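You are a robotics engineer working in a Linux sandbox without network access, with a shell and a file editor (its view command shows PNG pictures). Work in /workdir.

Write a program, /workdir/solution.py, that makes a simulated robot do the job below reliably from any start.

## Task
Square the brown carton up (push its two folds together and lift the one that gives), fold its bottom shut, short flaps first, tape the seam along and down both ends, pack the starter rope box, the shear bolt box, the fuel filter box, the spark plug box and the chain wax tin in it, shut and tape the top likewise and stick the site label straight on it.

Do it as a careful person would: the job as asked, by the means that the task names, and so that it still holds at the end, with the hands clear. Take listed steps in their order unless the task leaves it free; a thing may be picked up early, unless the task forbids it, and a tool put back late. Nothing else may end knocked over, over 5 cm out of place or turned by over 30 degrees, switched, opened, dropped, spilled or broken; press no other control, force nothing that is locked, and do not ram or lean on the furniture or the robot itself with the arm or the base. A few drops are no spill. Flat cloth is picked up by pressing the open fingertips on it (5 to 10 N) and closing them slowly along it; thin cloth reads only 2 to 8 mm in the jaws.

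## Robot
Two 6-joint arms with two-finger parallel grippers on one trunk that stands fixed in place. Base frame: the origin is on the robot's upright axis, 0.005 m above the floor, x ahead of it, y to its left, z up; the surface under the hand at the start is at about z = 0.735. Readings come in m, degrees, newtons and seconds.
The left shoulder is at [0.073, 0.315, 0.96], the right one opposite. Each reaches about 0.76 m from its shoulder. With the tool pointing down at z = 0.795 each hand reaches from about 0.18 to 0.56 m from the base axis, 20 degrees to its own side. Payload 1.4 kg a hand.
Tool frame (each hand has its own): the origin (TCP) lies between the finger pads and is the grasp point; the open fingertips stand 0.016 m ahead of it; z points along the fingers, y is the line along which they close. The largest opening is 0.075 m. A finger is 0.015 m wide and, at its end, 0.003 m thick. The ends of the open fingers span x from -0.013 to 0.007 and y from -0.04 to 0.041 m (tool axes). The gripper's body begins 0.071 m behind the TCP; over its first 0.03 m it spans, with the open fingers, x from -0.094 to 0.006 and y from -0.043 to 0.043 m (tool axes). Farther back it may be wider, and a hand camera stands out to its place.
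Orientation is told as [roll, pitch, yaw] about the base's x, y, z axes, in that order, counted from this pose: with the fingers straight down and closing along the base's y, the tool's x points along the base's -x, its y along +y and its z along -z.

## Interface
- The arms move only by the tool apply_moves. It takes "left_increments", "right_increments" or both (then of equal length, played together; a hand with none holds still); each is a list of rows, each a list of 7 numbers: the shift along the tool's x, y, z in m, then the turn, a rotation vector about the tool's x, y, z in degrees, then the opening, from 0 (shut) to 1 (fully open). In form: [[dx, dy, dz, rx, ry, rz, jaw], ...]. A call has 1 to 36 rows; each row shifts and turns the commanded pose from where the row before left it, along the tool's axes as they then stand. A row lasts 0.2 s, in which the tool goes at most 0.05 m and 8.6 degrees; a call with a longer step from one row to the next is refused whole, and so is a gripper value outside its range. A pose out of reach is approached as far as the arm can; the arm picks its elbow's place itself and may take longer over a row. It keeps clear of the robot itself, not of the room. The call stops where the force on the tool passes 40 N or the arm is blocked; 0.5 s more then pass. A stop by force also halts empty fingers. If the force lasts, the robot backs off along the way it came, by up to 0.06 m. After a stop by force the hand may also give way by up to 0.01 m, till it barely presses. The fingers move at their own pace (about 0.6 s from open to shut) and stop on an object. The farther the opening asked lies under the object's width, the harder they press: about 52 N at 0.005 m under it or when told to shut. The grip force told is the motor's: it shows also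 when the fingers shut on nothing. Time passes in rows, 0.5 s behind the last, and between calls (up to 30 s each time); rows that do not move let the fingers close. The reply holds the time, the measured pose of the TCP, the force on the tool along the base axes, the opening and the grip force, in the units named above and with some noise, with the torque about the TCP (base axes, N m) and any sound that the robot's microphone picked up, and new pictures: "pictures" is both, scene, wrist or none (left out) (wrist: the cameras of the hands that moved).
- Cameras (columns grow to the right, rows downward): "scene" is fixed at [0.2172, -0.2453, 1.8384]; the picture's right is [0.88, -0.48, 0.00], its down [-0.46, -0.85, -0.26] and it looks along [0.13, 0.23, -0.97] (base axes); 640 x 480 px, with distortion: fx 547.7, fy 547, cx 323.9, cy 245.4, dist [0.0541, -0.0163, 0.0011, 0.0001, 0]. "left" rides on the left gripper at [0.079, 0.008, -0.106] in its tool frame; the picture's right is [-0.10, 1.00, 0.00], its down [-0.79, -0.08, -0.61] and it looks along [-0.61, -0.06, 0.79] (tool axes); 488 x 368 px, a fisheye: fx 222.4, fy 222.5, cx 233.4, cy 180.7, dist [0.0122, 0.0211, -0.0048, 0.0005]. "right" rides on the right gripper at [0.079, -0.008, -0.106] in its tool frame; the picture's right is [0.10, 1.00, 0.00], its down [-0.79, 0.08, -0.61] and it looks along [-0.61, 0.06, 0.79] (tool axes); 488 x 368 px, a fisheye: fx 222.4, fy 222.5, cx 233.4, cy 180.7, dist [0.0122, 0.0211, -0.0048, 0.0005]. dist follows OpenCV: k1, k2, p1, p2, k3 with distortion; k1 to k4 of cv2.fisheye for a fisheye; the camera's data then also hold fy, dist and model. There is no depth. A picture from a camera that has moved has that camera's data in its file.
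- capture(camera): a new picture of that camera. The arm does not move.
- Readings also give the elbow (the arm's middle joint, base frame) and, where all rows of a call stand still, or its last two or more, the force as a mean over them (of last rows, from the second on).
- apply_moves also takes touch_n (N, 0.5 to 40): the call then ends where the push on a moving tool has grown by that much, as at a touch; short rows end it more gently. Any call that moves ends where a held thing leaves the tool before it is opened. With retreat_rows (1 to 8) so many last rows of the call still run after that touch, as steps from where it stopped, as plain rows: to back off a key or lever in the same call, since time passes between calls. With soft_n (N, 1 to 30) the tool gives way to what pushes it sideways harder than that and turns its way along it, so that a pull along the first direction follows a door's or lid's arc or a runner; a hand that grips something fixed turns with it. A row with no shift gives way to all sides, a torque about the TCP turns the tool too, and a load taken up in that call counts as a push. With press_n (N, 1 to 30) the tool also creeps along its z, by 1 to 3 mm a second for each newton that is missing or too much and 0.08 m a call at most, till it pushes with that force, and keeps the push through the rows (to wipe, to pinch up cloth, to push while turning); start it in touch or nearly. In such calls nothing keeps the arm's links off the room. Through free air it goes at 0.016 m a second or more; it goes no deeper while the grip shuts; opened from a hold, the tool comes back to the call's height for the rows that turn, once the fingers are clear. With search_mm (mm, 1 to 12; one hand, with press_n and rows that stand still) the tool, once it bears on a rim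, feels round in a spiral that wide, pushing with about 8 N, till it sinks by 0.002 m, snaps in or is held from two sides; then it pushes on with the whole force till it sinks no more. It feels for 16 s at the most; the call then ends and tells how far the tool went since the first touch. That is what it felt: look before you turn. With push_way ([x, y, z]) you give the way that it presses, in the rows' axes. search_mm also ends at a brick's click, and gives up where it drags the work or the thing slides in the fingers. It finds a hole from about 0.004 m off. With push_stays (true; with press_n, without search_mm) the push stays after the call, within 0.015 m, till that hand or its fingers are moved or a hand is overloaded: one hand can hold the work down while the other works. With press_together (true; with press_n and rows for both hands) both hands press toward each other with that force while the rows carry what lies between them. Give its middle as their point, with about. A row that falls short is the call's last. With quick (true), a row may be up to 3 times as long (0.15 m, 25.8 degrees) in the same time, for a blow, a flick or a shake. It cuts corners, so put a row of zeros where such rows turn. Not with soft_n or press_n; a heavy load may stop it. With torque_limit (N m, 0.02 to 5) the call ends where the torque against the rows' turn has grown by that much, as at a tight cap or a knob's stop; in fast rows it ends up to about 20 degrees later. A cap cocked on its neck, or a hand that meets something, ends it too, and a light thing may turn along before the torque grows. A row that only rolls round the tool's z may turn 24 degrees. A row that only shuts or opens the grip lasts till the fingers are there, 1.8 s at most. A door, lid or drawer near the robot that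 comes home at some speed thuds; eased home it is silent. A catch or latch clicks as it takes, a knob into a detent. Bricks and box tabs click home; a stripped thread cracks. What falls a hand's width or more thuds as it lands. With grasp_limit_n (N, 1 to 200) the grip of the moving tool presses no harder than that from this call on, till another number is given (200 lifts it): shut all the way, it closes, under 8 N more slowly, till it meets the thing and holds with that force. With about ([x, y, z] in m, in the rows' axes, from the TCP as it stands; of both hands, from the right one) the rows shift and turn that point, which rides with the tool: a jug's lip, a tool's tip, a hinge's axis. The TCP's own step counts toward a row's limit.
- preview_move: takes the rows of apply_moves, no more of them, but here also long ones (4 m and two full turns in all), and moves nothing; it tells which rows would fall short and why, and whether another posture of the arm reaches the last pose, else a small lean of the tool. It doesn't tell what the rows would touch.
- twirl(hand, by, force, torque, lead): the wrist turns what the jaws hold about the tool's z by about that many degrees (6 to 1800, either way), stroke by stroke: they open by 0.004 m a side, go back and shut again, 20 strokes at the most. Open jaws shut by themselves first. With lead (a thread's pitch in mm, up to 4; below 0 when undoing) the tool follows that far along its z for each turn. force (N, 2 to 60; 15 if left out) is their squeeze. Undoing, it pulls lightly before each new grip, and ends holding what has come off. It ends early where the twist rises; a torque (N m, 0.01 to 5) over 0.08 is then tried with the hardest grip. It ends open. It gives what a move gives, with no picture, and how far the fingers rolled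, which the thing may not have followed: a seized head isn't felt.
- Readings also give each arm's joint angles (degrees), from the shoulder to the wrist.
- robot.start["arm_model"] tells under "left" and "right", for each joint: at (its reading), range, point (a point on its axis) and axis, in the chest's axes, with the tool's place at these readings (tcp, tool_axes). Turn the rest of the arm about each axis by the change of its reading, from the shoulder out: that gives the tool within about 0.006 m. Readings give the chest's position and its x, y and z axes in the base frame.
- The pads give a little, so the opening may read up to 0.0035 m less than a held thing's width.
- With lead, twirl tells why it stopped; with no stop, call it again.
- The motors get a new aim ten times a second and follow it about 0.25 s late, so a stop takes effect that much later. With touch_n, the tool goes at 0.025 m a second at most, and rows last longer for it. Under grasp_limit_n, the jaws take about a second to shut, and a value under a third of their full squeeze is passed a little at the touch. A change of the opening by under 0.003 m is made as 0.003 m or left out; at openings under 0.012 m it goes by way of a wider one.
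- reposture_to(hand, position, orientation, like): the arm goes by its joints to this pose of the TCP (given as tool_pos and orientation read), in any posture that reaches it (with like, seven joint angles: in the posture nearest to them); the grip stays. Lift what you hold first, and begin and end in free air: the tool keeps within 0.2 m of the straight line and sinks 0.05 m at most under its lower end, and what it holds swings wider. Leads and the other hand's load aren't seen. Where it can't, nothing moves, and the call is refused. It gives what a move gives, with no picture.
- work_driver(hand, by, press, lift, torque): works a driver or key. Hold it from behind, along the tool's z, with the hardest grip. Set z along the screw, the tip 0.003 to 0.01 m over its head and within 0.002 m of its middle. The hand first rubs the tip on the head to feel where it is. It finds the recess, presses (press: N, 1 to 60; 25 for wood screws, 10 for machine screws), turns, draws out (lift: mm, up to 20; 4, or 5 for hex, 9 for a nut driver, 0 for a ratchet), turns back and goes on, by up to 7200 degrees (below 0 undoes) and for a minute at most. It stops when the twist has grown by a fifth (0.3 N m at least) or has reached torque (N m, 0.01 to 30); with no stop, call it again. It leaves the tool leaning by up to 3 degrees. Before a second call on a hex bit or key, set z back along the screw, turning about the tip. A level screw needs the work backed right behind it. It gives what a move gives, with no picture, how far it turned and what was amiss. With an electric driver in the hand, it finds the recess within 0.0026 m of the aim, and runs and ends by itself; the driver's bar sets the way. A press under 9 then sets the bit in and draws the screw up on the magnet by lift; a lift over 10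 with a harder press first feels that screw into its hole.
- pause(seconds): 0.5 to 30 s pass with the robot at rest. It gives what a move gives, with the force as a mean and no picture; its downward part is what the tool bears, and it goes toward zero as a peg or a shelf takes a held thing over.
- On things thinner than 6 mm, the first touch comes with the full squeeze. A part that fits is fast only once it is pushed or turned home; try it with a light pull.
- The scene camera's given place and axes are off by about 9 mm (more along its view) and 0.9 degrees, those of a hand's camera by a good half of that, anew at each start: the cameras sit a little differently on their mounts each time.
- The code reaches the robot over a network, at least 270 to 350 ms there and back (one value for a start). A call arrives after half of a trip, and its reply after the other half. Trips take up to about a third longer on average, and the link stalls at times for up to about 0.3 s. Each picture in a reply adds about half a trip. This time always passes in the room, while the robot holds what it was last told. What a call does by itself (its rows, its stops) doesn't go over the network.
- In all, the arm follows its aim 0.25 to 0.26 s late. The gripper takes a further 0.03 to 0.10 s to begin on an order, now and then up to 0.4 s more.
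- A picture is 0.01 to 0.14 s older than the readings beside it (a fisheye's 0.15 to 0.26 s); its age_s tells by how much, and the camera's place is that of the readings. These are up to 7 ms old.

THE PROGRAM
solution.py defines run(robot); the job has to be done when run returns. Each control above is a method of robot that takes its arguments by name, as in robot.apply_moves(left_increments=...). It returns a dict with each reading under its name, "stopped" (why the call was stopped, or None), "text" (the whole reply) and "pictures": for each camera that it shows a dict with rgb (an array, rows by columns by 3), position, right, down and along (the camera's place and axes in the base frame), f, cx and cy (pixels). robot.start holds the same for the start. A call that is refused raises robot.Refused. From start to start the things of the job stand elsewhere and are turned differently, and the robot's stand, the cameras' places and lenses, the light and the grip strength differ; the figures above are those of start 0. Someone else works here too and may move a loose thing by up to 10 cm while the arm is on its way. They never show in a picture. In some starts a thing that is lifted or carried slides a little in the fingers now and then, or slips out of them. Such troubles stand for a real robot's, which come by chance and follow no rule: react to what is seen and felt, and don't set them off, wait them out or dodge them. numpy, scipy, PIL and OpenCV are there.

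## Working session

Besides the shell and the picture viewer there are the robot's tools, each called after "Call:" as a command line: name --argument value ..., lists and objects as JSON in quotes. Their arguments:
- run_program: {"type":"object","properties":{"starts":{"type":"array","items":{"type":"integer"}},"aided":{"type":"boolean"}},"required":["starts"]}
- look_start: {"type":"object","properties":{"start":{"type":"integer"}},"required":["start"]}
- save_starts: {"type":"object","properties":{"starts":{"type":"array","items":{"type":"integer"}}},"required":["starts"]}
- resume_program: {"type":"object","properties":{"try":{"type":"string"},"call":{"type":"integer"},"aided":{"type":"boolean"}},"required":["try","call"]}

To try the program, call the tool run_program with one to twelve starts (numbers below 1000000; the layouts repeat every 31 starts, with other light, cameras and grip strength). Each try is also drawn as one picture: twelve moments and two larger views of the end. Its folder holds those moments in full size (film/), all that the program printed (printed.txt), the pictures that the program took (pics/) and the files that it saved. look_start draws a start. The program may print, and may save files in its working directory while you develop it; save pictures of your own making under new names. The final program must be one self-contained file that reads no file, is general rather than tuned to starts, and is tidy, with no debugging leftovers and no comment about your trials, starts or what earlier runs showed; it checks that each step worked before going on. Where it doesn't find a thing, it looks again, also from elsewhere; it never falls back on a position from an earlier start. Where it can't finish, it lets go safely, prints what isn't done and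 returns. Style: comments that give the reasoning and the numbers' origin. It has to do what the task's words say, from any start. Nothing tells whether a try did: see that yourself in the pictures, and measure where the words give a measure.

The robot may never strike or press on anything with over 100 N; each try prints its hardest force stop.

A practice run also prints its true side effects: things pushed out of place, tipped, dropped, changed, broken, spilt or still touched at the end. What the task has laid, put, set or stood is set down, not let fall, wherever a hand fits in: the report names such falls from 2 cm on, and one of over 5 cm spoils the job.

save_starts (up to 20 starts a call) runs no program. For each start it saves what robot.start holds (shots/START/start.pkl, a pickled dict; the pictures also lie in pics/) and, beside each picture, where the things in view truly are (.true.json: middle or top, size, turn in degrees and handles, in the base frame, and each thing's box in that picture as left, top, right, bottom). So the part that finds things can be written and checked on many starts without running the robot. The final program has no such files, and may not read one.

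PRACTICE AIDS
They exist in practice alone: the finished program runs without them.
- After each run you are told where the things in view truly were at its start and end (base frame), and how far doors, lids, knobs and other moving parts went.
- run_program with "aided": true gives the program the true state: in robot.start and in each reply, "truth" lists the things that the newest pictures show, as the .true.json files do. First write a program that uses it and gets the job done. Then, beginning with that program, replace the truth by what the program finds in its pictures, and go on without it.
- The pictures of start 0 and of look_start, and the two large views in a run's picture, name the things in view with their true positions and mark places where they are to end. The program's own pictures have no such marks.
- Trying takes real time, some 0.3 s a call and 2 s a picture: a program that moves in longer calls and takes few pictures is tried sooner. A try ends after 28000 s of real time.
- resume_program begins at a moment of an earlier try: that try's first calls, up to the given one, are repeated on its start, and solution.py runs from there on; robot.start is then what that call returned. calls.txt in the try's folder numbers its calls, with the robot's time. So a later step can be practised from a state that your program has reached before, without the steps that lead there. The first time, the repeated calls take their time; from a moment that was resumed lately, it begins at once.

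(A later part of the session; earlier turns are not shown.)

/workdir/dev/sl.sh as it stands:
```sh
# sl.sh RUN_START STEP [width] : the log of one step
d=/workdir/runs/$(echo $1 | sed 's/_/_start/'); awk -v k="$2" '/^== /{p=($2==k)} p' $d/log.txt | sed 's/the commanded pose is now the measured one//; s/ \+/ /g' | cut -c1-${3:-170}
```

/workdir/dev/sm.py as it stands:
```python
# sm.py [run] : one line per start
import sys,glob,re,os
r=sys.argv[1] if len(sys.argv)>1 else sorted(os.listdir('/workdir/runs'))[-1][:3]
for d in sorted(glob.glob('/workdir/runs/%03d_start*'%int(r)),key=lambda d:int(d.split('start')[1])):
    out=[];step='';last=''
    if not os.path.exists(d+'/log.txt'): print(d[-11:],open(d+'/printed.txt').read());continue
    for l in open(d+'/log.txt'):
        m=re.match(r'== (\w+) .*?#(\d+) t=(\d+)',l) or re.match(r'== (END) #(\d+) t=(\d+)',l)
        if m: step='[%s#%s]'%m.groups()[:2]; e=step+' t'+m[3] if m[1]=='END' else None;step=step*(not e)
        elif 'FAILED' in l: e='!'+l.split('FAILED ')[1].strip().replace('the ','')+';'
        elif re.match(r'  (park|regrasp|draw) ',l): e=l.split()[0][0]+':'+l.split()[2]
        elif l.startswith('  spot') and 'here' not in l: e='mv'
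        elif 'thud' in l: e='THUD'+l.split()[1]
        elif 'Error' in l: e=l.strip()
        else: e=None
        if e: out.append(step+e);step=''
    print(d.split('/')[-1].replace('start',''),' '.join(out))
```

View /workdir/runs/153_start180/film.png

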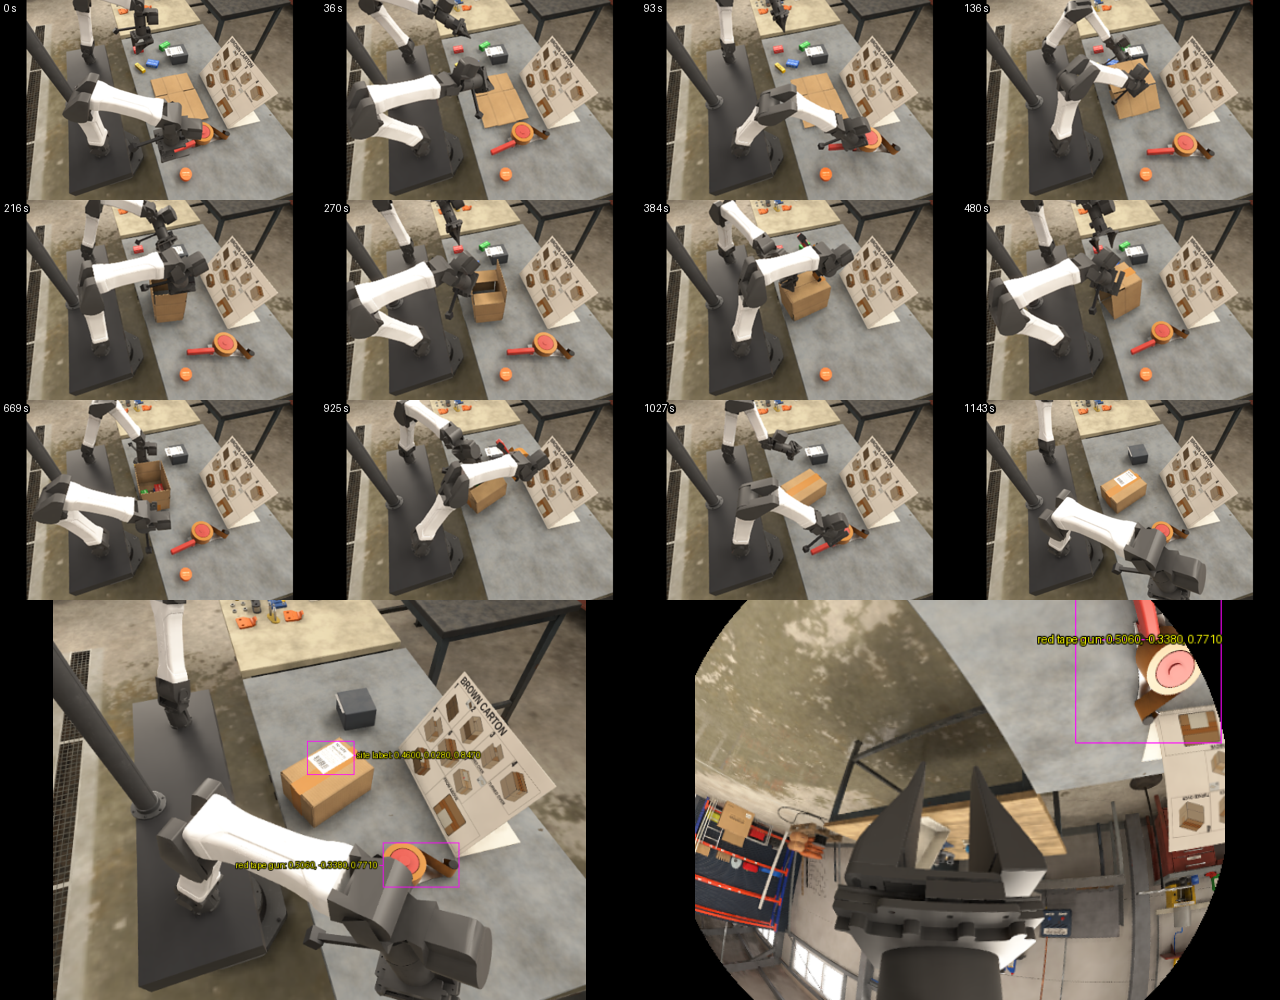

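Call:
run_program --starts '[186,187,188,189,190,191,192,193,194,195,196,197]' --aided true

```text
start 186: the program ran to its end; ended at 1202 s after 349 calls; force stops 0; side effects: none; picture: runs/154_start186/film.png
truly, at the start (base frame, m): brown carton middle [0.472, 0.09, 0.732], turned -97.0 degrees; starter rope box middle [0.285, 0.084, 0.743], turned 69.0 degrees; brown carton inside top [0.428, 0.096, 0.809], turned -97.0 degrees; shear bolt box middle [0.244, 0.434, 0.746], turned -151.0 degrees; fuel filter box middle [0.38, 0.435, 0.75], turned -156.0 degrees; spark plug box middle [0.293, 0.236, 0.744], turned -94.0 degrees; chain wax tin middle [0.37, -0.466, 0.748], turned -73.0 degrees; site label middle [0.487, 0.297, 0.806], turned -84.0 degrees; red tape gun middle [0.451, -0.296, 0.76], turned 11.0 degrees; brown carton right wall middle [0.45, -0.094, 0.735], turned to 2.0 degrees (shut 90.0, open 0.0); brown carton right bottom flap middle [0.366, -0.083, 0.735], turned to -0.0 degrees (shut 90.0, open 0.0); brown carton right top flap middle [0.535, -0.103, 0.735], turned to -0.0 degrees (shut 90.0, open 0.0); brown carton back wall middle [0.455, -0.058, 0.741], turned to 178.0 degrees (shut 90.0, open 0.0); brown carton back bottom flap middle [0.366, -0.048, 0.741], turned to 0.0 degrees (shut 90.0, open 0.0); label feeder middle [0.513, 0.3, 0.768], turned -84.0 degrees; brown carton back top flap middle [0.543, -0.069, 0.741], turned to 0.0 degrees (shut 90.0, open 0.0)
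truly, at the end (base frame, m): brown carton middle [0.416, 0.024, 0.783], turned 16.0 degrees; site label middle [0.471, -0.042, 0.835], turned -75.0 degrees; red tape gun middle [0.449, -0.295, 0.76], turned 12.0 degrees; label feeder middle [0.513, 0.3, 0.768], turned -84.0 degrees
truly, parts that move: brown carton right wall turns from 90 (shut) to 0 (open) degrees: 2 at the start, 2 to 135 on the way, 89.9 at the end; brown carton right bottom flap turns from 90 (shut) to 0 (open) degrees: -0 at the start, -0 to 160.1 on the way, 89.7 at the end; brown carton right top flap turns from 90 (shut) to 0 (open) degrees: -0 at the start, -5.5 to 160.8 on the way, 98.1 at the end; brown carton back wall turns from 90 (shut) to 0 (open) degrees: 178 at the start, 45 to 178 on the way, 90.1 at the end; brown carton back bottom flap turns from 90 (shut) to 0 (open) degrees: 0 at the start, -7.3 to 90.9 on the way, 90 at the end; brown carton back top flap turns from 90 (shut) to 0 (open) degrees: 0 at the start, -0.9 to 90.9 on the way, 90.8 at the end; brown carton left bottom flap turns from 90 (shut) to 0 (open) degrees: 0 at the start, 0 to 162.4 on the way, 89.7 at the end; brown carton left wall turns from 90 (shut) to 0 (open) degrees: 2 at the start, 2 to 135 on the way, 89.9 at the end
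Once more, since the fuel filter box is not where the hands expect it.

start 187: the program ran to its end; ended at 1299 s after 382 calls; force stops 0; side effects: none; picture: runs/154_start187/film.png
truly, at the start (base frame, m): starter rope box middle [0.394, 0.244, 0.762], turned -130.0 degrees; brown carton inside top [0.464, 0.071, 0.828], turned -92.0 degrees; shear bolt box middle [0.343, 0.379, 0.765], turned 73.0 degrees; fuel filter box middle [0.689, 0.197, 0.769], turned -79.0 degrees; spark plug box middle [0.552, 0.461, 0.763], turned 71.0 degrees; chain wax tin middle [0.535, -0.483, 0.767], turned -80.0 degrees; site label middle [0.581, 0.305, 0.825], turned -88.0 degrees; brown carton left bottom flap middle [0.424, 0.107, 0.758], turned to 0.0 degrees (shut 90.0, open 0.0); brown carton back bottom flap middle [0.416, -0.077, 0.761], turned to 0.0 degrees (shut 90.0, open 0.0); brown carton right bottom flap middle [0.418, -0.113, 0.754], turned to -0.0 degrees (shut 90.0, open 0.0); brown carton front bottom flap middle [0.42, 0.072, 0.752], turned to 0.0 degrees (shut 90.0, open 0.0); brown carton left wall middle [0.509, 0.105, 0.758], turned to 2.0 degrees (shut 90.0, open 0.0); brown carton back wall middle [0.504, -0.08, 0.761], turned to 178.0 degrees (shut 90.0, open 0.0); brown carton right wall middle [0.503, -0.115, 0.754], turned to 2.0 degrees (shut 90.0, open 0.0); label feeder middle [0.607, 0.306, 0.787], turned -88.0 degrees; brown carton left top flap middle [0.594, 0.103, 0.758], turned to 0.0 degrees (shut 90.0, open 0.0)
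truly, at the end (base frame, m): brown carton middle [0.463, -0.018, 0.802], turned 14.0 degrees; site label middle [0.491, -0.062, 0.854], turned -76.0 degrees
truly, parts that move: brown carton left bottom flap turns from 90 (shut) to 0 (open) degrees: 0 at the start, 0 to 160 on the way, 89.7 at the end; brown carton back bottom flap turns from 90 (shut) to 0 (open) degrees: 0 at the start, -6.4 to 90.6 on the way, 90 at the end; brown carton right bottom flap turns from 90 (shut) to 0 (open) degrees: -0 at the start, -0 to 158.7 on the way, 91.3 at the end; brown carton front bottom flap turns from 90 (shut) to 0 (open) degrees: 0 at the start, -1.5 to 90.7 on the way, 90 at the end; brown carton left wall turns from 90 (shut) to 0 (open) degrees: 2 at the start, 2 to 135 on the way, 90.8 at the end; brown carton back wall turns from 90 (shut) to 0 (open) degrees: 178 at the start, 45 to 178 on the way, 89.2 at the end; brown carton right wall turns from 90 (shut) to 0 (open) degrees: 2 at the start, 2 to 135 on the way, 90.8 at the end; brown carton left top flap turns from 90 (shut) to 0 (open) degrees: 0 at the start, 0 to 152.9 on the way, 94.5 at the end
Once more, since a move ended early (stopped in row 1 (left hand): the held thing left the tool; the commanded pose is now the measured one).

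start 188: the program ran to its end; ended at 1250 s after 365 calls; force stops 0; side effects: none; picture: runs/154_start188/film.png
truly, at the start (base frame, m): brown carton middle [0.492, 0.213, 0.734], turned -80.0 degrees; starter rope box middle [0.385, 0.595, 0.744], turned 160.0 degrees; shear bolt box middle [0.306, 0.441, 0.747], turned -8.0 degrees; fuel filter box middle [0.44, 0.369, 0.751], turned -143.0 degrees; spark plug box middle [0.3, 0.588, 0.745], turned -82.0 degrees; chain wax tin middle [0.453, -0.313, 0.749], turned 81.0 degrees; site label middle [0.558, 0.443, 0.807], turned -80.0 degrees; brown carton back bottom flap middle [0.431, 0.05, 0.743], turned to 0.0 degrees (shut 90.0, open 0.0); brown carton left bottom flap middle [0.403, 0.232, 0.74], turned to 0.0 degrees (shut 90.0, open 0.0); brown carton front bottom flap middle [0.405, 0.197, 0.734], turned to 0.0 degrees (shut 90.0, open 0.0); brown carton back wall middle [0.519, 0.065, 0.743], turned to 178.0 degrees (shut 90.0, open 0.0); brown carton left wall middle [0.486, 0.247, 0.74], turned to 2.0 degrees (shut 90.0, open 0.0); label feeder middle [0.583, 0.448, 0.769], turned -80.0 degrees; brown carton left top flap middle [0.57, 0.262, 0.74], turned to 0.0 degrees (shut 90.0, open 0.0); brown carton back top flap middle [0.606, 0.081, 0.743], turned to 0.0 degrees (shut 90.0, open 0.0); brown carton front top flap middle [0.58, 0.228, 0.734], turned to 0.0 degrees (shut 90.0, open 0.0)
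truly, at the end (base frame, m): brown carton middle [0.447, 0.079, 0.784], turned 20.0 degrees; site label middle [0.461, 0.034, 0.837], turned -70.0 degrees; label feeder middle [0.583, 0.447, 0.769], turned -80.0 degrees
truly, parts that move: brown carton back bottom flap turns from 90 (shut) to 0 (open) degrees: 0 at the start, -7.2 to 90.6 on the way, 90 at the end; brown carton left bottom flap turns from 90 (shut) to 0 (open) degrees: 0 at the start, 0 to 157.4 on the way, 89.7 at the end; brown carton front bottom flap turns from 90 (shut) to 0 (open) degrees: 0 at the start, -1.5 to 90.7 on the way, 90 at the end; brown carton back wall turns from 90 (shut) to 0 (open) degrees: 178 at the start, 45 to 178 on the way, 89.7 at the end; brown carton left wall turns from 90 (shut) to 0 (open) degrees: 2 at the start, 2 to 135 on the way, 90.3 at the end; brown carton left top flap turns from 90 (shut) to 0 (open) degrees: 0 at the start, -1.5 to 156.5 on the way, 93.9 at the end; brown carton back top flap turns from 90 (shut) to 0 (open) degrees: 0 at the start, -1 to 90.6 on the way, 90.5 at the end; brown carton front top flap turns from 90 (shut) to 0 (open) degrees: 0 at the start, -1.1 to 90.6 on the way, 90.6 at the end

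start 189: the program ran to its end; ended at 1327 s after 388 calls; force stops 0; side effects: none; picture: runs/154_start189/film.png
truly, at the start (base frame, m): brown carton middle [0.468, 0.015, 0.75], turned -60.0 degrees; starter rope box middle [0.442, 0.365, 0.76], turned 151.0 degrees; brown carton inside top [0.429, -0.007, 0.826], turned -60.0 degrees; shear bolt box middle [0.614, 0.386, 0.763], turned -64.0 degrees; fuel filter box middle [0.474, 0.198, 0.767], turned -136.0 degrees; spark plug box middle [0.363, 0.264, 0.761], turned 13.0 degrees; chain wax tin middle [0.547, -0.46, 0.765], turned 35.0 degrees; site label middle [0.588, 0.241, 0.823], turned -74.0 degrees; brown carton left bottom flap middle [0.377, 0.003, 0.756], turned to 0.0 degrees (shut 90.0, open 0.0); brown carton front bottom flap middle [0.391, -0.029, 0.75], turned to 0.0 degrees (shut 90.0, open 0.0); brown carton back bottom flap middle [0.466, -0.159, 0.759], turned to 0.0 degrees (shut 90.0, open 0.0); brown carton left wall middle [0.45, 0.046, 0.756], turned to 2.0 degrees (shut 90.0, open 0.0); brown carton back wall middle [0.543, -0.114, 0.759], turned to 178.0 degrees (shut 90.0, open 0.0); brown carton left top flap middle [0.524, 0.088, 0.756], turned to 0.0 degrees (shut 90.0, open 0.0); brown carton front top flap middle [0.545, 0.06, 0.75], turned to 0.0 degrees (shut 90.0, open 0.0); brown carton back top flap middle [0.62, -0.07, 0.759], turned to 0.0 degrees (shut 90.0, open 0.0)
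truly, at the end (base frame, m): brown carton middle [0.455, -0.144, 0.8], turned -166.0 degrees; site label middle [0.468, -0.028, 0.853], turned -75.0 degrees
truly, parts that move: brown carton left bottom flap turns from 90 (shut) to 0 (open) degrees: 0 at the start, 0 to 161.1 on the way, 89.7 at the end; brown carton front bottom flap turns from 90 (shut) to 0 (open) degrees: 0 at the start, -1.5 to 90.7 on the way, 90 at the end; brown carton back bottom flap turns from 90 (shut) to 0 (open) degrees: 0 at the start, -11.5 to 90.7 on the way, 90 at the end; brown carton left wall turns from 90 (shut) to 0 (open) degrees: 2 at the start, 2 to 135 on the way, 90.5 at the end; brown carton back wall turns from 90 (shut) to 0 (open) degrees: 178 at the start, 45 to 178 on the way, 89.5 at the end; brown carton left top flap turns from 90 (shut) to 0 (open) degrees: 0 at the start, 0 to 159.9 on the way, 95.5 at the end; brown carton front top flap turns from 90 (shut) to 0 (open) degrees: 0 at the start, -1.4 to 90.6 on the way, 90.5 at the end; brown carton back top flap turns from 90 (shut) to 0 (open) degrees: 0 at the start, -0.9 to 90.7 on the way, 90.6 at the end

start 190: the program ran to its end; ended at 1195 s after 336 calls; force stops 0; side effects: none; picture: runs/154_start190/film.png
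truly, at the start (base frame, m): brown carton middle [0.389, -0.015, 0.737], turned -109.0 degrees; starter rope box middle [0.534, 0.338, 0.747], turned 88.0 degrees; brown carton inside top [0.347, -0.001, 0.814], turned -109.0 degrees; shear bolt box middle [0.333, 0.441, 0.75], turned 163.0 degrees; fuel filter box middle [0.401, 0.172, 0.754], turned 179.0 degrees; spark plug box middle [0.4, 0.298, 0.748], turned 26.0 degrees; chain wax tin middle [0.384, -0.511, 0.753], turned -23.0 degrees; site label middle [0.534, 0.198, 0.811], turned -83.0 degrees; brown carton back wall middle [0.341, -0.157, 0.746], turned to 178.0 degrees (shut 90.0, open 0.0); brown carton back bottom flap middle [0.257, -0.129, 0.746], turned to 0.0 degrees (shut 90.0, open 0.0); brown carton right bottom flap middle [0.249, -0.164, 0.74], turned to -0.0 degrees (shut 90.0, open 0.0); brown carton front bottom flap middle [0.305, 0.013, 0.737], turned to 0.0 degrees (shut 90.0, open 0.0); brown carton back top flap middle [0.425, -0.186, 0.746], turned to 0.0 degrees (shut 90.0, open 0.0); brown carton left bottom flap middle [0.319, 0.045, 0.744], turned to 0.0 degrees (shut 90.0, open 0.0); brown carton left wall middle [0.4, 0.018, 0.744], turned to 2.0 degrees (shut 90.0, open 0.0); brown carton front top flap middle [0.473, -0.044, 0.737], turned to 0.0 degrees (shut 90.0, open 0.0)
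truly, at the end (base frame, m): brown carton middle [0.41, 0.03, 0.788], turned 20.0 degrees; site label middle [0.46, -0.003, 0.84], turned -70.0 degrees; red tape gun middle [0.452, -0.321, 0.764], turned -2.0 degrees
truly, parts that move: brown carton back wall turns from 90 (shut) to 0 (open) degrees: 178 at the start, 45 to 178 on the way, 88.9 at the end; brown carton back bottom flap turns from 90 (shut) to 0 (open) degrees: 0 at the start, -5.8 to 90.6 on the way, 90 at the end; brown carton right bottom flap turns from 90 (shut) to 0 (open) degrees: -0 at the start, -0 to 158.3 on the way, 89.7 at the end; brown carton front bottom flap turns from 90 (shut) to 0 (open) degrees: 0 at the start, -1.5 to 90.7 on the way, 90 at the end; brown carton back top flap turns from 90 (shut) to 0 (open) degrees: 0 at the start, -1.3 to 90.5 on the way, 90.4 at the end; brown carton left bottom flap turns from 90 (shut) to 0 (open) degrees: 0 at the start, 0 to 161 on the way, 89.7 at the end; brown carton left wall turns from 90 (shut) to 0 (open) degrees: 2 at the start, 2 to 135 on the way, 91.1 at the end; brown carton front top flap turns from 90 (shut) to 0 (open) degrees: 0 at the start, 0 to 90.6 on the way, 90.6 at the end

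start 191: the program ran to its end; ended at 1323 s after 380 calls; force stops 0; side effects: none; picture: runs/154_start191/film.png
truly, at the start (base frame, m): brown carton middle [0.436, 0.207, 0.738], turned -62.0 degrees; starter rope box middle [0.511, 0.591, 0.748], turned -161.0 degrees; brown carton inside top [0.397, 0.187, 0.815], turned -62.0 degrees; shear bolt box middle [0.299, 0.491, 0.751], turned 176.0 degrees; fuel filter box middle [0.42, 0.428, 0.755], turned -29.0 degrees; spark plug box middle [0.319, 0.376, 0.749], turned -142.0 degrees; chain wax tin middle [0.66, -0.261, 0.754], turned 1.0 degrees; site label middle [0.542, 0.478, 0.811], turned -94.0 degrees; brown carton left bottom flap middle [0.345, 0.199, 0.744], turned to 0.0 degrees (shut 90.0, open 0.0); brown carton back bottom flap middle [0.427, 0.033, 0.747], turned to 0.0 degrees (shut 90.0, open 0.0); brown carton left wall middle [0.42, 0.238, 0.744], turned to 2.0 degrees (shut 90.0, open 0.0); brown carton front bottom flap middle [0.358, 0.166, 0.738], turned to 0.0 degrees (shut 90.0, open 0.0); brown carton left top flap middle [0.495, 0.278, 0.744], turned to 0.0 degrees (shut 90.0, open 0.0); brown carton back wall middle [0.506, 0.075, 0.747], turned to 178.0 degrees (shut 90.0, open 0.0); brown carton front top flap middle [0.515, 0.249, 0.738], turned to 0.0 degrees (shut 90.0, open 0.0); red tape gun middle [0.545, -0.124, 0.765], turned 11.0 degrees
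truly, at the end (base frame, m): site label middle [0.429, 0.053, 0.841], turned -63.0 degrees; label feeder middle [0.568, 0.476, 0.774], turned -94.0 degrees
truly, parts that move: brown carton left bottom flap turns from 90 (shut) to 0 (open) degrees: 0 at the start, 0 to 163 on the way, 93.9 at the end; brown carton back bottom flap turns from 90 (shut) to 0 (open) degrees: 0 at the start, -5 to 90.6 on the way, 90 at the end; brown carton left wall turns from 90 (shut) to 0 (open) degrees: 2 at the start, 2 to 135 on the way, 91.3 at the end; brown carton front bottom flap turns from 90 (shut) to 0 (open) degrees: 0 at the start, -1.5 to 90.6 on the way, 90 at the end; brown carton left top flap turns from 90 (shut) to 0 (open) degrees: 0 at the start, -7.2 to 161.8 on the way, 96.5 at the end; brown carton back wall turns from 90 (shut) to 0 (open) degrees: 178 at the start, 45 to 178 on the way, 88.7 at the end; brown carton front top flap turns from 90 (shut) to 0 (open) degrees: 0 at the start, 0 to 90.5 on the way, 90.4 at the end; brown carton back top flap turns from 90 (shut) to 0 (open) degrees: 0 at the start, -0.8 to 90.6 on the way, 90.6 at the end
Once more, since the spark plug box is not where the hands expect it.

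start 192: the program ran to its end; ended at 1270 s after 353 calls; force stops 0; side effects: none; picture: runs/154_start192/film.png
truly, at the start (base frame, m): brown carton middle [0.339, -0.128, 0.736], turned -89.0 degrees; starter rope box middle [0.447, 0.28, 0.746], turned 78.0 degrees; brown carton inside top [0.294, -0.128, 0.813], turned -89.0 degrees; shear bolt box middle [0.419, 0.166, 0.749], turned -9.0 degrees; fuel filter box middle [0.389, 0.079, 0.753], turned -55.0 degrees; spark plug box middle [0.301, 0.1, 0.747], turned -90.0 degrees; chain wax tin middle [0.166, -0.647, 0.752], turned -74.0 degrees; site label middle [0.542, -0.002, 0.81], turned -105.0 degrees; brown carton back wall middle [0.341, -0.277, 0.745], turned to 178.0 degrees (shut 90.0, open 0.0); brown carton right wall middle [0.341, -0.313, 0.739], turned to 2.0 degrees (shut 90.0, open 0.0); brown carton back bottom flap middle [0.252, -0.278, 0.745], turned to 0.0 degrees (shut 90.0, open 0.0); brown carton back top flap middle [0.429, -0.276, 0.745], turned to 0.0 degrees (shut 90.0, open 0.0); brown carton right bottom flap middle [0.256, -0.314, 0.739], turned to -0.0 degrees (shut 90.0, open 0.0); brown carton front bottom flap middle [0.25, -0.129, 0.736], turned to 0.0 degrees (shut 90.0, open 0.0); brown carton front top flap middle [0.428, -0.127, 0.736], turned to 0.0 degrees (shut 90.0, open 0.0); brown carton left wall middle [0.339, -0.092, 0.743], turned to 2.0 degrees (shut 90.0, open 0.0)
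truly, at the end (base frame, m): brown carton middle [0.456, -0.116, 0.787], turned 2.0 degrees; site label middle [0.495, -0.161, 0.839], turned -88.0 degrees; red tape gun middle [0.301, -0.523, 0.763], turned -6.0 degrees; digging cup tooth middle [0.541, 0.805, 0.75], turned -101.0 degrees; brown carton back wall middle [0.459, -0.269, 0.787], turned to 89.0 degrees (shut 90.0, open 0.0); brown carton back top flap middle [0.457, -0.231, 0.837], turned to 90.4 degrees (shut 90.0, open 0.0)
truly, parts that move: brown carton back wall turns from 90 (shut) to 0 (open) degrees: 178 at the start, 45 to 178 on the way, 89 at the end; brown carton right wall turns from 90 (shut) to 0 (open) degrees: 2 at the start, 2 to 135 on the way, 91 at the end; brown carton back bottom flap turns from 90 (shut) to 0 (open) degrees: 0 at the start, -1.7 to 90.6 on the way, 90 at the end; brown carton back top flap turns from 90 (shut) to 0 (open) degrees: 0 at the start, -1.3 to 90.5 on the way, 90.4 at the end; brown carton right bottom flap turns from 90 (shut) to 0 (open) degrees: -0 at the start, -0 to 164.5 on the way, 89.7 at the end; brown carton front bottom flap turns from 90 (shut) to 0 (open) degrees: 0 at the start, -1.5 to 90.8 on the way, 90 at the end; brown carton front top flap turns from 90 (shut) to 0 (open) degrees: 0 at the start, 0 to 90.7 on the way, 90.6 at the end; brown carton left wall turns from 90 (shut) to 0 (open) degrees: 2 at the start, 2 to 135 on the way, 91 at the end
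Once more, since there is no room to tip the carton.

start 193: the program ran to its end; ended at 1180 s after 347 calls; force stops 0; side effects: none; picture: runs/154_start193/film.png
truly, at the start (base frame, m): starter rope box middle [0.599, 0.325, 0.748], turned -32.0 degrees; brown carton inside top [0.433, -0.007, 0.814], turned -99.0 degrees; shear bolt box middle [0.437, 0.295, 0.751], turned -82.0 degrees; fuel filter box middle [0.459, 0.157, 0.755], turned 83.0 degrees; spark plug box middle [0.372, 0.16, 0.749], turned -161.0 degrees; chain wax tin middle [0.293, -0.494, 0.753], turned 180.0 degrees; site label middle [0.616, 0.181, 0.811], turned -99.0 degrees; brown carton back bottom flap middle [0.366, -0.148, 0.747], turned to 0.0 degrees (shut 90.0, open 0.0); brown carton back wall middle [0.453, -0.162, 0.747], turned to 178.0 degrees (shut 90.0, open 0.0); brown carton front bottom flap middle [0.39, 0.0, 0.737], turned to 0.0 degrees (shut 90.0, open 0.0); brown carton left bottom flap middle [0.399, 0.034, 0.744], turned to 0.0 degrees (shut 90.0, open 0.0); brown carton left wall middle [0.483, 0.021, 0.744], turned to 2.0 degrees (shut 90.0, open 0.0); brown carton back top flap middle [0.541, -0.176, 0.747], turned to 0.0 degrees (shut 90.0, open 0.0); brown carton front top flap middle [0.565, -0.028, 0.737], turned to 0.0 degrees (shut 90.0, open 0.0); brown carton left top flap middle [0.567, 0.007, 0.744], turned to 0.0 degrees (shut 90.0, open 0.0); red tape gun middle [0.442, -0.382, 0.765], turned -3.0 degrees
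truly, at the end (base frame, m): brown carton middle [0.431, 0.003, 0.788], turned 13.0 degrees; site label middle [0.46, -0.036, 0.84], turned -77.0 degrees; red tape gun middle [0.443, -0.382, 0.765], turned -3.0 degrees
truly, parts that move: brown carton back bottom flap turns from 90 (shut) to 0 (open) degrees: 0 at the start, -7.9 to 90.6 on the way, 90 at the end; brown carton back wall turns from 90 (shut) to 0 (open) degrees: 178 at the start, 45 to 178 on the way, 88.7 at the end; brown carton front bottom flap turns from 90 (shut) to 0 (open) degrees: 0 at the start, -1.5 to 90.7 on the way, 90 at the end; brown carton left bottom flap turns from 90 (shut) to 0 (open) degrees: 0 at the start, 0 to 162.4 on the way, 89.7 at the end; brown carton left wall turns from 90 (shut) to 0 (open) degrees: 2 at the start, 2 to 135 on the way, 91.3 at the end; brown carton back top flap turns from 90 (shut) to 0 (open) degrees: 0 at the start, -1 to 90.6 on the way, 90.5 at the end; brown carton front top flap turns from 90 (shut) to 0 (open) degrees: 0 at the start, -0.7 to 90.6 on the way, 90.5 at the end; brown carton left top flap turns from 90 (shut) to 0 (open) degrees: 0 at the start, 0 to 160 on the way, 95.3 at the end

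start 194: the program ran to its end; ended at 1279 s after 364 calls; force stops 0; side effects: none; picture: runs/154_start194/film.png
truly, at the start (base frame, m): brown carton middle [0.477, -0.003, 0.747], turned -114.0 degrees; starter rope box middle [0.444, 0.215, 0.757], turned 88.0 degrees; brown carton inside top [0.436, 0.015, 0.824], turned -114.0 degrees; shear bolt box middle [0.32, 0.206, 0.76], turned 39.0 degrees; fuel filter box middle [0.397, 0.314, 0.764], turned -21.0 degrees; spark plug box middle [0.322, 0.073, 0.758], turned -94.0 degrees; chain wax tin middle [0.414, -0.568, 0.763], turned -140.0 degrees; site label middle [0.584, 0.202, 0.821], turned -77.0 degrees; red tape gun middle [0.392, -0.367, 0.774], turned -5.0 degrees; brown carton right wall middle [0.402, -0.173, 0.75], turned to 2.0 degrees (shut 90.0, open 0.0); brown carton right bottom flap middle [0.325, -0.139, 0.75], turned to -0.0 degrees (shut 90.0, open 0.0); brown carton back wall middle [0.417, -0.141, 0.756], turned to 178.0 degrees (shut 90.0, open 0.0); brown carton back bottom flap middle [0.335, -0.105, 0.756], turned to 0.0 degrees (shut 90.0, open 0.0); brown carton back top flap middle [0.498, -0.176, 0.756], turned to 0.0 degrees (shut 90.0, open 0.0)
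truly, at the end (base frame, m): brown carton middle [0.416, 0.038, 0.798], turned 23.0 degrees; site label middle [0.447, 0.002, 0.85], turned -69.0 degrees; red tape gun middle [0.407, -0.367, 0.774], turned -4.0 degrees
truly, parts that move: brown carton right wall turns from 90 (shut) to 0 (open) degrees: 2 at the start, 2 to 135 on the way, 92.2 at the end; brown carton right bottom flap turns from 90 (shut) to 0 (open) degrees: -0 at the start, -0 to 159.5 on the way, 92 at the end; brown carton back wall turns from 90 (shut) to 0 (open) degrees: 178 at the start, 45 to 178 on the way, 87.8 at the end; brown carton back bottom flap turns from 90 (shut) to 0 (open) degrees: 0 at the start, -6.2 to 90.5 on the way, 90 at the end; brown carton back top flap turns from 90 (shut) to 0 (open) degrees: 0 at the start, -0.5 to 90.5 on the way, 90.4 at the end; brown carton left bottom flap turns from 90 (shut) to 0 (open) degrees: 0 at the start, 0 to 161.6 on the way, 89.7 at the end; brown carton front bottom flap turns from 90 (shut) to 0 (open) degrees: 0 at the start, -1.5 to 90.5 on the way, 90 at the end; brown carton left wall turns from 90 (shut) to 0 (open) degrees: 2 at the start, 2 to 135 on the way, 92.2 at the end
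Once more, since the spark plug box is not where the hands expect it.

start 195: the program ran to its end; ended at 1426 s after 428 calls; force stops 3, the hardest at 61 N; side effects: none; picture: runs/154_start195/film.png
truly, at the start (base frame, m): brown carton middle [0.425, -0.078, 0.74], turned -67.0 degrees; starter rope box middle [0.666, 0.333, 0.75], turned -86.0 degrees; brown carton inside top [0.384, -0.096, 0.816], turned -67.0 degrees; shear bolt box middle [0.435, 0.279, 0.753], turned -81.0 degrees; fuel filter box middle [0.534, 0.159, 0.757], turned 98.0 degrees; spark plug box middle [0.409, 0.148, 0.751], turned -103.0 degrees; chain wax tin middle [0.571, -0.554, 0.755], turned 37.0 degrees; site label middle [0.642, 0.148, 0.813], turned -95.0 degrees; brown carton left bottom flap middle [0.334, -0.079, 0.746], turned to 0.0 degrees (shut 90.0, open 0.0); brown carton front bottom flap middle [0.344, -0.113, 0.74], turned to 0.0 degrees (shut 90.0, open 0.0); brown carton left wall middle [0.412, -0.046, 0.746], turned to 2.0 degrees (shut 90.0, open 0.0); brown carton back bottom flap middle [0.403, -0.251, 0.749], turned to 0.0 degrees (shut 90.0, open 0.0); brown carton back wall middle [0.485, -0.216, 0.749], turned to 178.0 degrees (shut 90.0, open 0.0); brown carton left top flap middle [0.49, -0.012, 0.746], turned to 0.0 degrees (shut 90.0, open 0.0); brown carton right bottom flap middle [0.42, -0.282, 0.742], turned to -0.0 degrees (shut 90.0, open 0.0); brown carton front top flap middle [0.507, -0.043, 0.74], turned to 0.0 degrees (shut 90.0, open 0.0)
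truly, at the end (base frame, m): brown carton middle [0.469, -0.149, 0.79], turned -166.0 degrees; site label middle [0.466, -0.039, 0.842], turned -77.0 degrees; red tape gun middle [0.488, -0.386, 0.767], turned -12.0 degrees
truly, parts that move: brown carton left bottom flap turns from 90 (shut) to 0 (open) degrees: 0 at the start, -0.4 to 160.1 on the way, 89.7 at the end; brown carton front bottom flap turns from 90 (shut) to 0 (open) degrees: 0 at the start, -0.7 to 90.8 on the way, 90 at the end; brown carton left wall turns from 90 (shut) to 0 (open) degrees: 2 at the start, 2 to 131.3 on the way, 90.5 at the end; brown carton back bottom flap turns from 90 (shut) to 0 (open) degrees: 0 at the start, -8.1 to 90.9 on the way, 90 at the end; brown carton back wall turns from 90 (shut) to 0 (open) degrees: 178 at the start, 48.7 to 178 on the way, 89.5 at the end; brown carton left top flap turns from 90 (shut) to 0 (open) degrees: 0 at the start, -6.8 to 161.9 on the way, 96.8 at the end; brown carton right bottom flap turns from 90 (shut) to 0 (open) degrees: -0 at the start, -1.3 to 164.6 on the way, 89.7 at the end; brown carton front top flap turns from 90 (shut) to 0 (open) degrees: 0 at the start, -0.3 to 90.6 on the way, 90.5 at the end
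Once more, since the carton does not stay square.
Once more, since the shear bolt box is not where the hands expect it.

start 196: the program ran to its end; ended at 1225 s after 370 calls; force stops 0; side effects: none; picture: runs/154_start196/film.png
truly, at the start (base frame, m): brown carton middle [0.426, 0.021, 0.744], turned -101.0 degrees; starter rope box middle [0.487, 0.37, 0.754], turned -33.0 degrees; brown carton inside top [0.382, 0.029, 0.82], turned -101.0 degrees; shear bolt box middle [0.371, 0.429, 0.757], turned -177.0 degrees; fuel filter box middle [0.416, 0.199, 0.761], turned 159.0 degrees; spark plug box middle [0.403, 0.295, 0.755], turned 174.0 degrees; chain wax tin middle [0.207, -0.452, 0.759], turned 79.0 degrees; site label middle [0.569, 0.213, 0.817], turned -101.0 degrees; brown carton back bottom flap middle [0.311, -0.11, 0.753], turned to 0.0 degrees (shut 90.0, open 0.0); brown carton back wall middle [0.398, -0.127, 0.753], turned to 178.0 degrees (shut 90.0, open 0.0); brown carton front bottom flap middle [0.339, 0.037, 0.744], turned to 0.0 degrees (shut 90.0, open 0.0); brown carton left bottom flap middle [0.349, 0.071, 0.75], turned to 0.0 degrees (shut 90.0, open 0.0); brown carton left wall middle [0.432, 0.055, 0.75], turned to 2.0 degrees (shut 90.0, open 0.0); brown carton back top flap middle [0.486, -0.143, 0.753], turned to 0.0 degrees (shut 90.0, open 0.0); brown carton front top flap middle [0.513, 0.004, 0.744], turned to 0.0 degrees (shut 90.0, open 0.0); brown carton left top flap middle [0.516, 0.039, 0.75], turned to 0.0 degrees (shut 90.0, open 0.0)
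truly, at the end (base frame, m): brown carton middle [0.415, 0.031, 0.794], turned 16.0 degrees; site label middle [0.465, -0.005, 0.847], turned -74.0 degrees; red tape gun middle [0.394, -0.346, 0.771], turned -4.0 degrees
truly, parts that move: brown carton back bottom flap turns from 90 (shut) to 0 (open) degrees: 0 at the start, -7.5 to 90.7 on the way, 90 at the end; brown carton back wall turns from 90 (shut) to 0 (open) degrees: 178 at the start, 45 to 178 on the way, 90.5 at the end; brown carton front bottom flap turns from 90 (shut) to 0 (open) degrees: 0 at the start, -1.5 to 90.8 on the way, 90 at the end; brown carton left bottom flap turns from 90 (shut) to 0 (open) degrees: 0 at the start, 0 to 161.4 on the way, 89.7 at the end; brown carton left wall turns from 90 (shut) to 0 (open) degrees: 2 at the start, 2 to 135 on the way, 89.5 at the end; brown carton back top flap turns from 90 (shut) to 0 (open) degrees: 0 at the start, -0.9 to 90.6 on the way, 90.5 at the end; brown carton front top flap turns from 90 (shut) to 0 (open) degrees: 0 at the start, 0 to 90.7 on the way, 90.6 at the end; brown carton left top flap turns from 90 (shut) to 0 (open) degrees: 0 at the start, -1.5 to 160.7 on the way, 95.8 at the end
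Once more, since a move ended early (stopped in row 7 (right hand): the held thing left the tool; the commanded pose is now the measured one).

start 197: the program ran to its end; ended at 1271 s after 385 calls; force stops 0; side effects: none; picture: runs/154_start197/film.png
truly, at the start (base frame, m): brown carton middle [0.377, 0.217, 0.749], turned -79.0 degrees; starter rope box middle [0.419, 0.606, 0.759], turned 15.0 degrees; brown carton inside top [0.333, 0.209, 0.826], turned -79.0 degrees; shear bolt box middle [0.243, 0.533, 0.762], turned -125.0 degrees; fuel filter box middle [0.424, 0.437, 0.766], turned -138.0 degrees; spark plug box middle [0.307, 0.438, 0.76], turned -81.0 degrees; chain wax tin middle [0.606, -0.359, 0.765], turned 6.0 degrees; site label middle [0.561, 0.429, 0.823], turned -74.0 degrees; brown carton back bottom flap middle [0.318, 0.053, 0.758], turned to 0.0 degrees (shut 90.0, open 0.0); brown carton right bottom flap middle [0.329, 0.019, 0.752], turned to -0.0 degrees (shut 90.0, open 0.0); brown carton back wall middle [0.405, 0.07, 0.758], turned to 178.0 degrees (shut 90.0, open 0.0); brown carton right wall middle [0.412, 0.036, 0.752], turned to 2.0 degrees (shut 90.0, open 0.0); brown carton front bottom flap middle [0.29, 0.2, 0.749], turned to 0.0 degrees (shut 90.0, open 0.0); brown carton left bottom flap middle [0.287, 0.236, 0.756], turned to 0.0 degrees (shut 90.0, open 0.0); brown carton back top flap middle [0.493, 0.087, 0.758], turned to 0.0 degrees (shut 90.0, open 0.0); brown carton right top flap middle [0.495, 0.052, 0.752], turned to -0.0 degrees (shut 90.0, open 0.0)
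truly, at the end (base frame, m): site label middle [0.451, 0.068, 0.852], turned -63.0 degrees; label feeder middle [0.585, 0.436, 0.785], turned -74.0 degrees
truly, parts that move: brown carton back bottom flap turns from 90 (shut) to 0 (open) degrees: 0 at the start, -5.8 to 90.6 on the way, 90 at the end; brown carton right bottom flap turns from 90 (shut) to 0 (open) degrees: -0 at the start, -0.3 to 164.1 on the way, 89.7 at the end; brown carton back wall turns from 90 (shut) to 0 (open) degrees: 178 at the start, 45 to 178 on the way, 87.8 at the end; brown carton right wall turns from 90 (shut) to 0 (open) degrees: 2 at the start, 2 to 135 on the way, 92.2 at the end; brown carton front bottom flap turns from 90 (shut) to 0 (open) degrees: 0 at the start, -1.5 to 90.8 on the way, 90 at the end; brown carton left bottom flap turns from 90 (shut) to 0 (open) degrees: 0 at the start, 0 to 158.8 on the way, 90.7 at the end; brown carton back top flap turns from 90 (shut) to 0 (open) degrees: 0 at the start, -0.8 to 90.4 on the way, 90.4 at the end; brown carton right top flap turns from 90 (shut) to 0 (open) degrees: -0 at the start, -6.4 to 161.4 on the way, 96.2 at the end
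Once more, since the tape has not caught on the carton.
Once more, since the carton is not where the hands expect it.
Once more, since a move ended early (stopped in row 9 (left hand): the held thing left the tool; the commanded pose is now the measured one).
```

```bash
cd /workdir; python3 dev/sm.py 154 | cut -c1-700; sh dev/sl.sh 154_195 1 200 | head -70
```

```text
154_186 [1#18]p:rope p:gun [4#84]mv [8#156]mv [10#190]!#192 fuel filter box is not where hands expect it; [14#254]mv [END#349] t1202
154_187 [1#18]p:rope [4#74]mv [7#130]mv [8#150]mv [10#184]mv d:filter r:filter !#215 a move ended early (stopped in row 1 (left hand): held thing left tool; commanded pose is now measured one); [12#247]mv [14#289]mv [END#382] t1299
154_188 [1#18]p:filter [4#80]mv p:gun [8#162]mv [10#196]mv [12#232]mv [14#274]mv [END#365] t1250
154_189 [1#36]p:filter p:gun [4#102]mv [8#174]mv [9#195]r:bolt [10#219]mv [12#253]mv [14#295]mv [END#388] t1327
154_190 [1#18]p:gun [4#75]mv [8#147]mv [14#241]mv [END#336] t1195
154_191 [1#18]p:plug !#20 spark plug box is not where hands expect it; p:gun [4#84]mv mv [8#165]mv r:rope [10#209]mv [12#245]mv [14#287]mv [END#380] t1323
154_192 [1#18]p:filter [2#43]!#47 there is no room to tip carton; [4#80]mv [8#153]mv p:plug [14#260]mv [END#353] t1270
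154_193 [1#18]p:filter [4#76]mv [8#148]mv [13#225]mv [14#254]mv [END#347] t1180
154_194 [1#18]p:gun [4#79]mv [8#152]mv p:plug [11#209]!#211 spark plug box is not where hands expect it; [14#263]mv mv [END#364] t1279
154_195 [1#18]p:gun !#39 carton does not stay square; !#56 a move ended early (stopped in row 1 (right hand): arm was blocked (hand on something outside); commanded pose is now measured one); !#59 a move ended early (stopped in row 13 (left hand): force on tool passed its limit at 61 N (readings are from after stop); commanded pose is now measured one); !#62 a move ended early (stopped in row 7 (left hand): force on tool passed its limit at 40 N (readings are from after stop); commanded pose is now measured one); !#65 a move ended early (stopped in row 6 (left hand): force on tool passed its limit at 40 N (readings are from after stop); commanded pose is now measured one); [3#78]mv mv [4#115
154_196 [1#18]p:filter p:gun [4#85]mv [8#158]mv [14#255]mv [16#308]r:gun !#322 a move ended early (stopped in row 7 (right hand): held thing left tool; commanded pose is now measured one); [END#370] t1225
154_197 [1#18]p:filter p:plug [4#81]mv [5#103]!#117 tape has not caught on carton; !#122 carton is not where hands expect it; mv [8#186]mv [10#220]THUD#228 !#230 a move ended early (stopped in row 9 (left hand): held thing left tool; commanded pose is now measured one); [14#293]mv [END#385] t1271
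== 1 square the carton up #18 t=48 cpu=14
 slide [ 0. -0. 0.]
 park tape gun
 fit #20 tape gun [ 0.48 -0.385] [-12] m0.71 598 d[0 0 1] 
 take tape gun |r e[-5 2 -3] 1d F[-1 -1 2] g21
 down |r e[-3 1 1] 0d F[ 0 1 -1] g21
 fit #28 tape gun [ 0.364 -0.525] [-71] m0.72 526 d[ 3 -2 0] 
 fit #30 carton [ 0.448 -0.147] [-67 2 -1 1 0 -2] m0.88 960 d[-2 1 0] brown=[0.425, -0.078] -67
gave True 14 |l e[-1 0 -2] 0d F[-7 13 20] g0 |r e[-12 8 -7] 3d F[ 0 -11 11] g70
 fit #39 carton NO [ 0.488 -0.186] [-44 54 0 1 0 -1] m0.13 1078 d[ 31 -22 23] lw=5 brown=[0.464, -0.117] -69
 fit #39 carton [ 0.487 -0.186] [-69 4 -1 1 1 -1] m0.84 938 d[ 31 -23 -2] lw=5 brown=[0.464, -0.117] -69
 FAILED #39 the carton does not stay square
 slide [ 0. 0. -0.]
 fit #45 carton [ 0.484 -0.186] [-69 4 -1 1 1 0] m0.87 950 d[-3 0 0] lw=5 brown=[0.464, -0.117] -69
 !! #54 {'stopped': 'stopped in row 1 (right hand): the arm was blocked (hand on something outside); '} |l e[ 3 5 -1] 1d F[-2 5 6] g0 |r e[-42 66 16] 18d F[ 0 -1 0] g69
 FAILED #56 a move ended early (stopped in row 1 (right hand): the arm was blocked (hand on something outside); )
gave True 0 |l e[-2 -1 -2] 1d F[0 3 3] g0 |r e[-5 6 0] 2d F[-1 -1 1] g69
 !! #57 {'stopped': 'stopped in row 13 (left hand): the force on the tool passed its limit at 61 N (the readings are from after the stop); '} |l e[-1 -5 -2] 6d F[1 1 1] g0 |r e[-14 38 33] 11d F[ 2 -3 
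 FAILED #59 a move ended early (stopped in row 13 (left hand): the force on the tool passed its limit at 61 N (the readings are from after the stop); )
 !! #60 {'stopped': 'stopped in row 7 (left hand): the force on the tool passed its limit at 40 N (the readings are from after the stop); '} |l e[ 5 -13 1] 3d F[0 0 1] g0 |r e[4 3 3] 1d F[ 2 -4 3] g73
 FAILED #62 a move ended early (stopped in row 7 (left hand): the force on the tool passed its limit at 40 N (the readings are from after the stop); )
 !! #63 {'stopped': 'stopped in row 6 (left hand): the force on the tool passed its limit at 40 N (the readings are from after the stop); '} |l e[-6 7 0] 1d F[ 3 -1 -3] g0 |r e[-3 9 -2] 1d F[ 4 -3 3] 
 FAILED #65 a move ended early (stopped in row 6 (left hand): the force on the tool passed its limit at 40 N (the readings are from after the stop); )
 fit #68 carton [ 0.494 -0.195] [-68 83 -1 1 1 0] m0.87 855 d[0 6 0] lw=85 brown=[0.497, -0.187] -68
```

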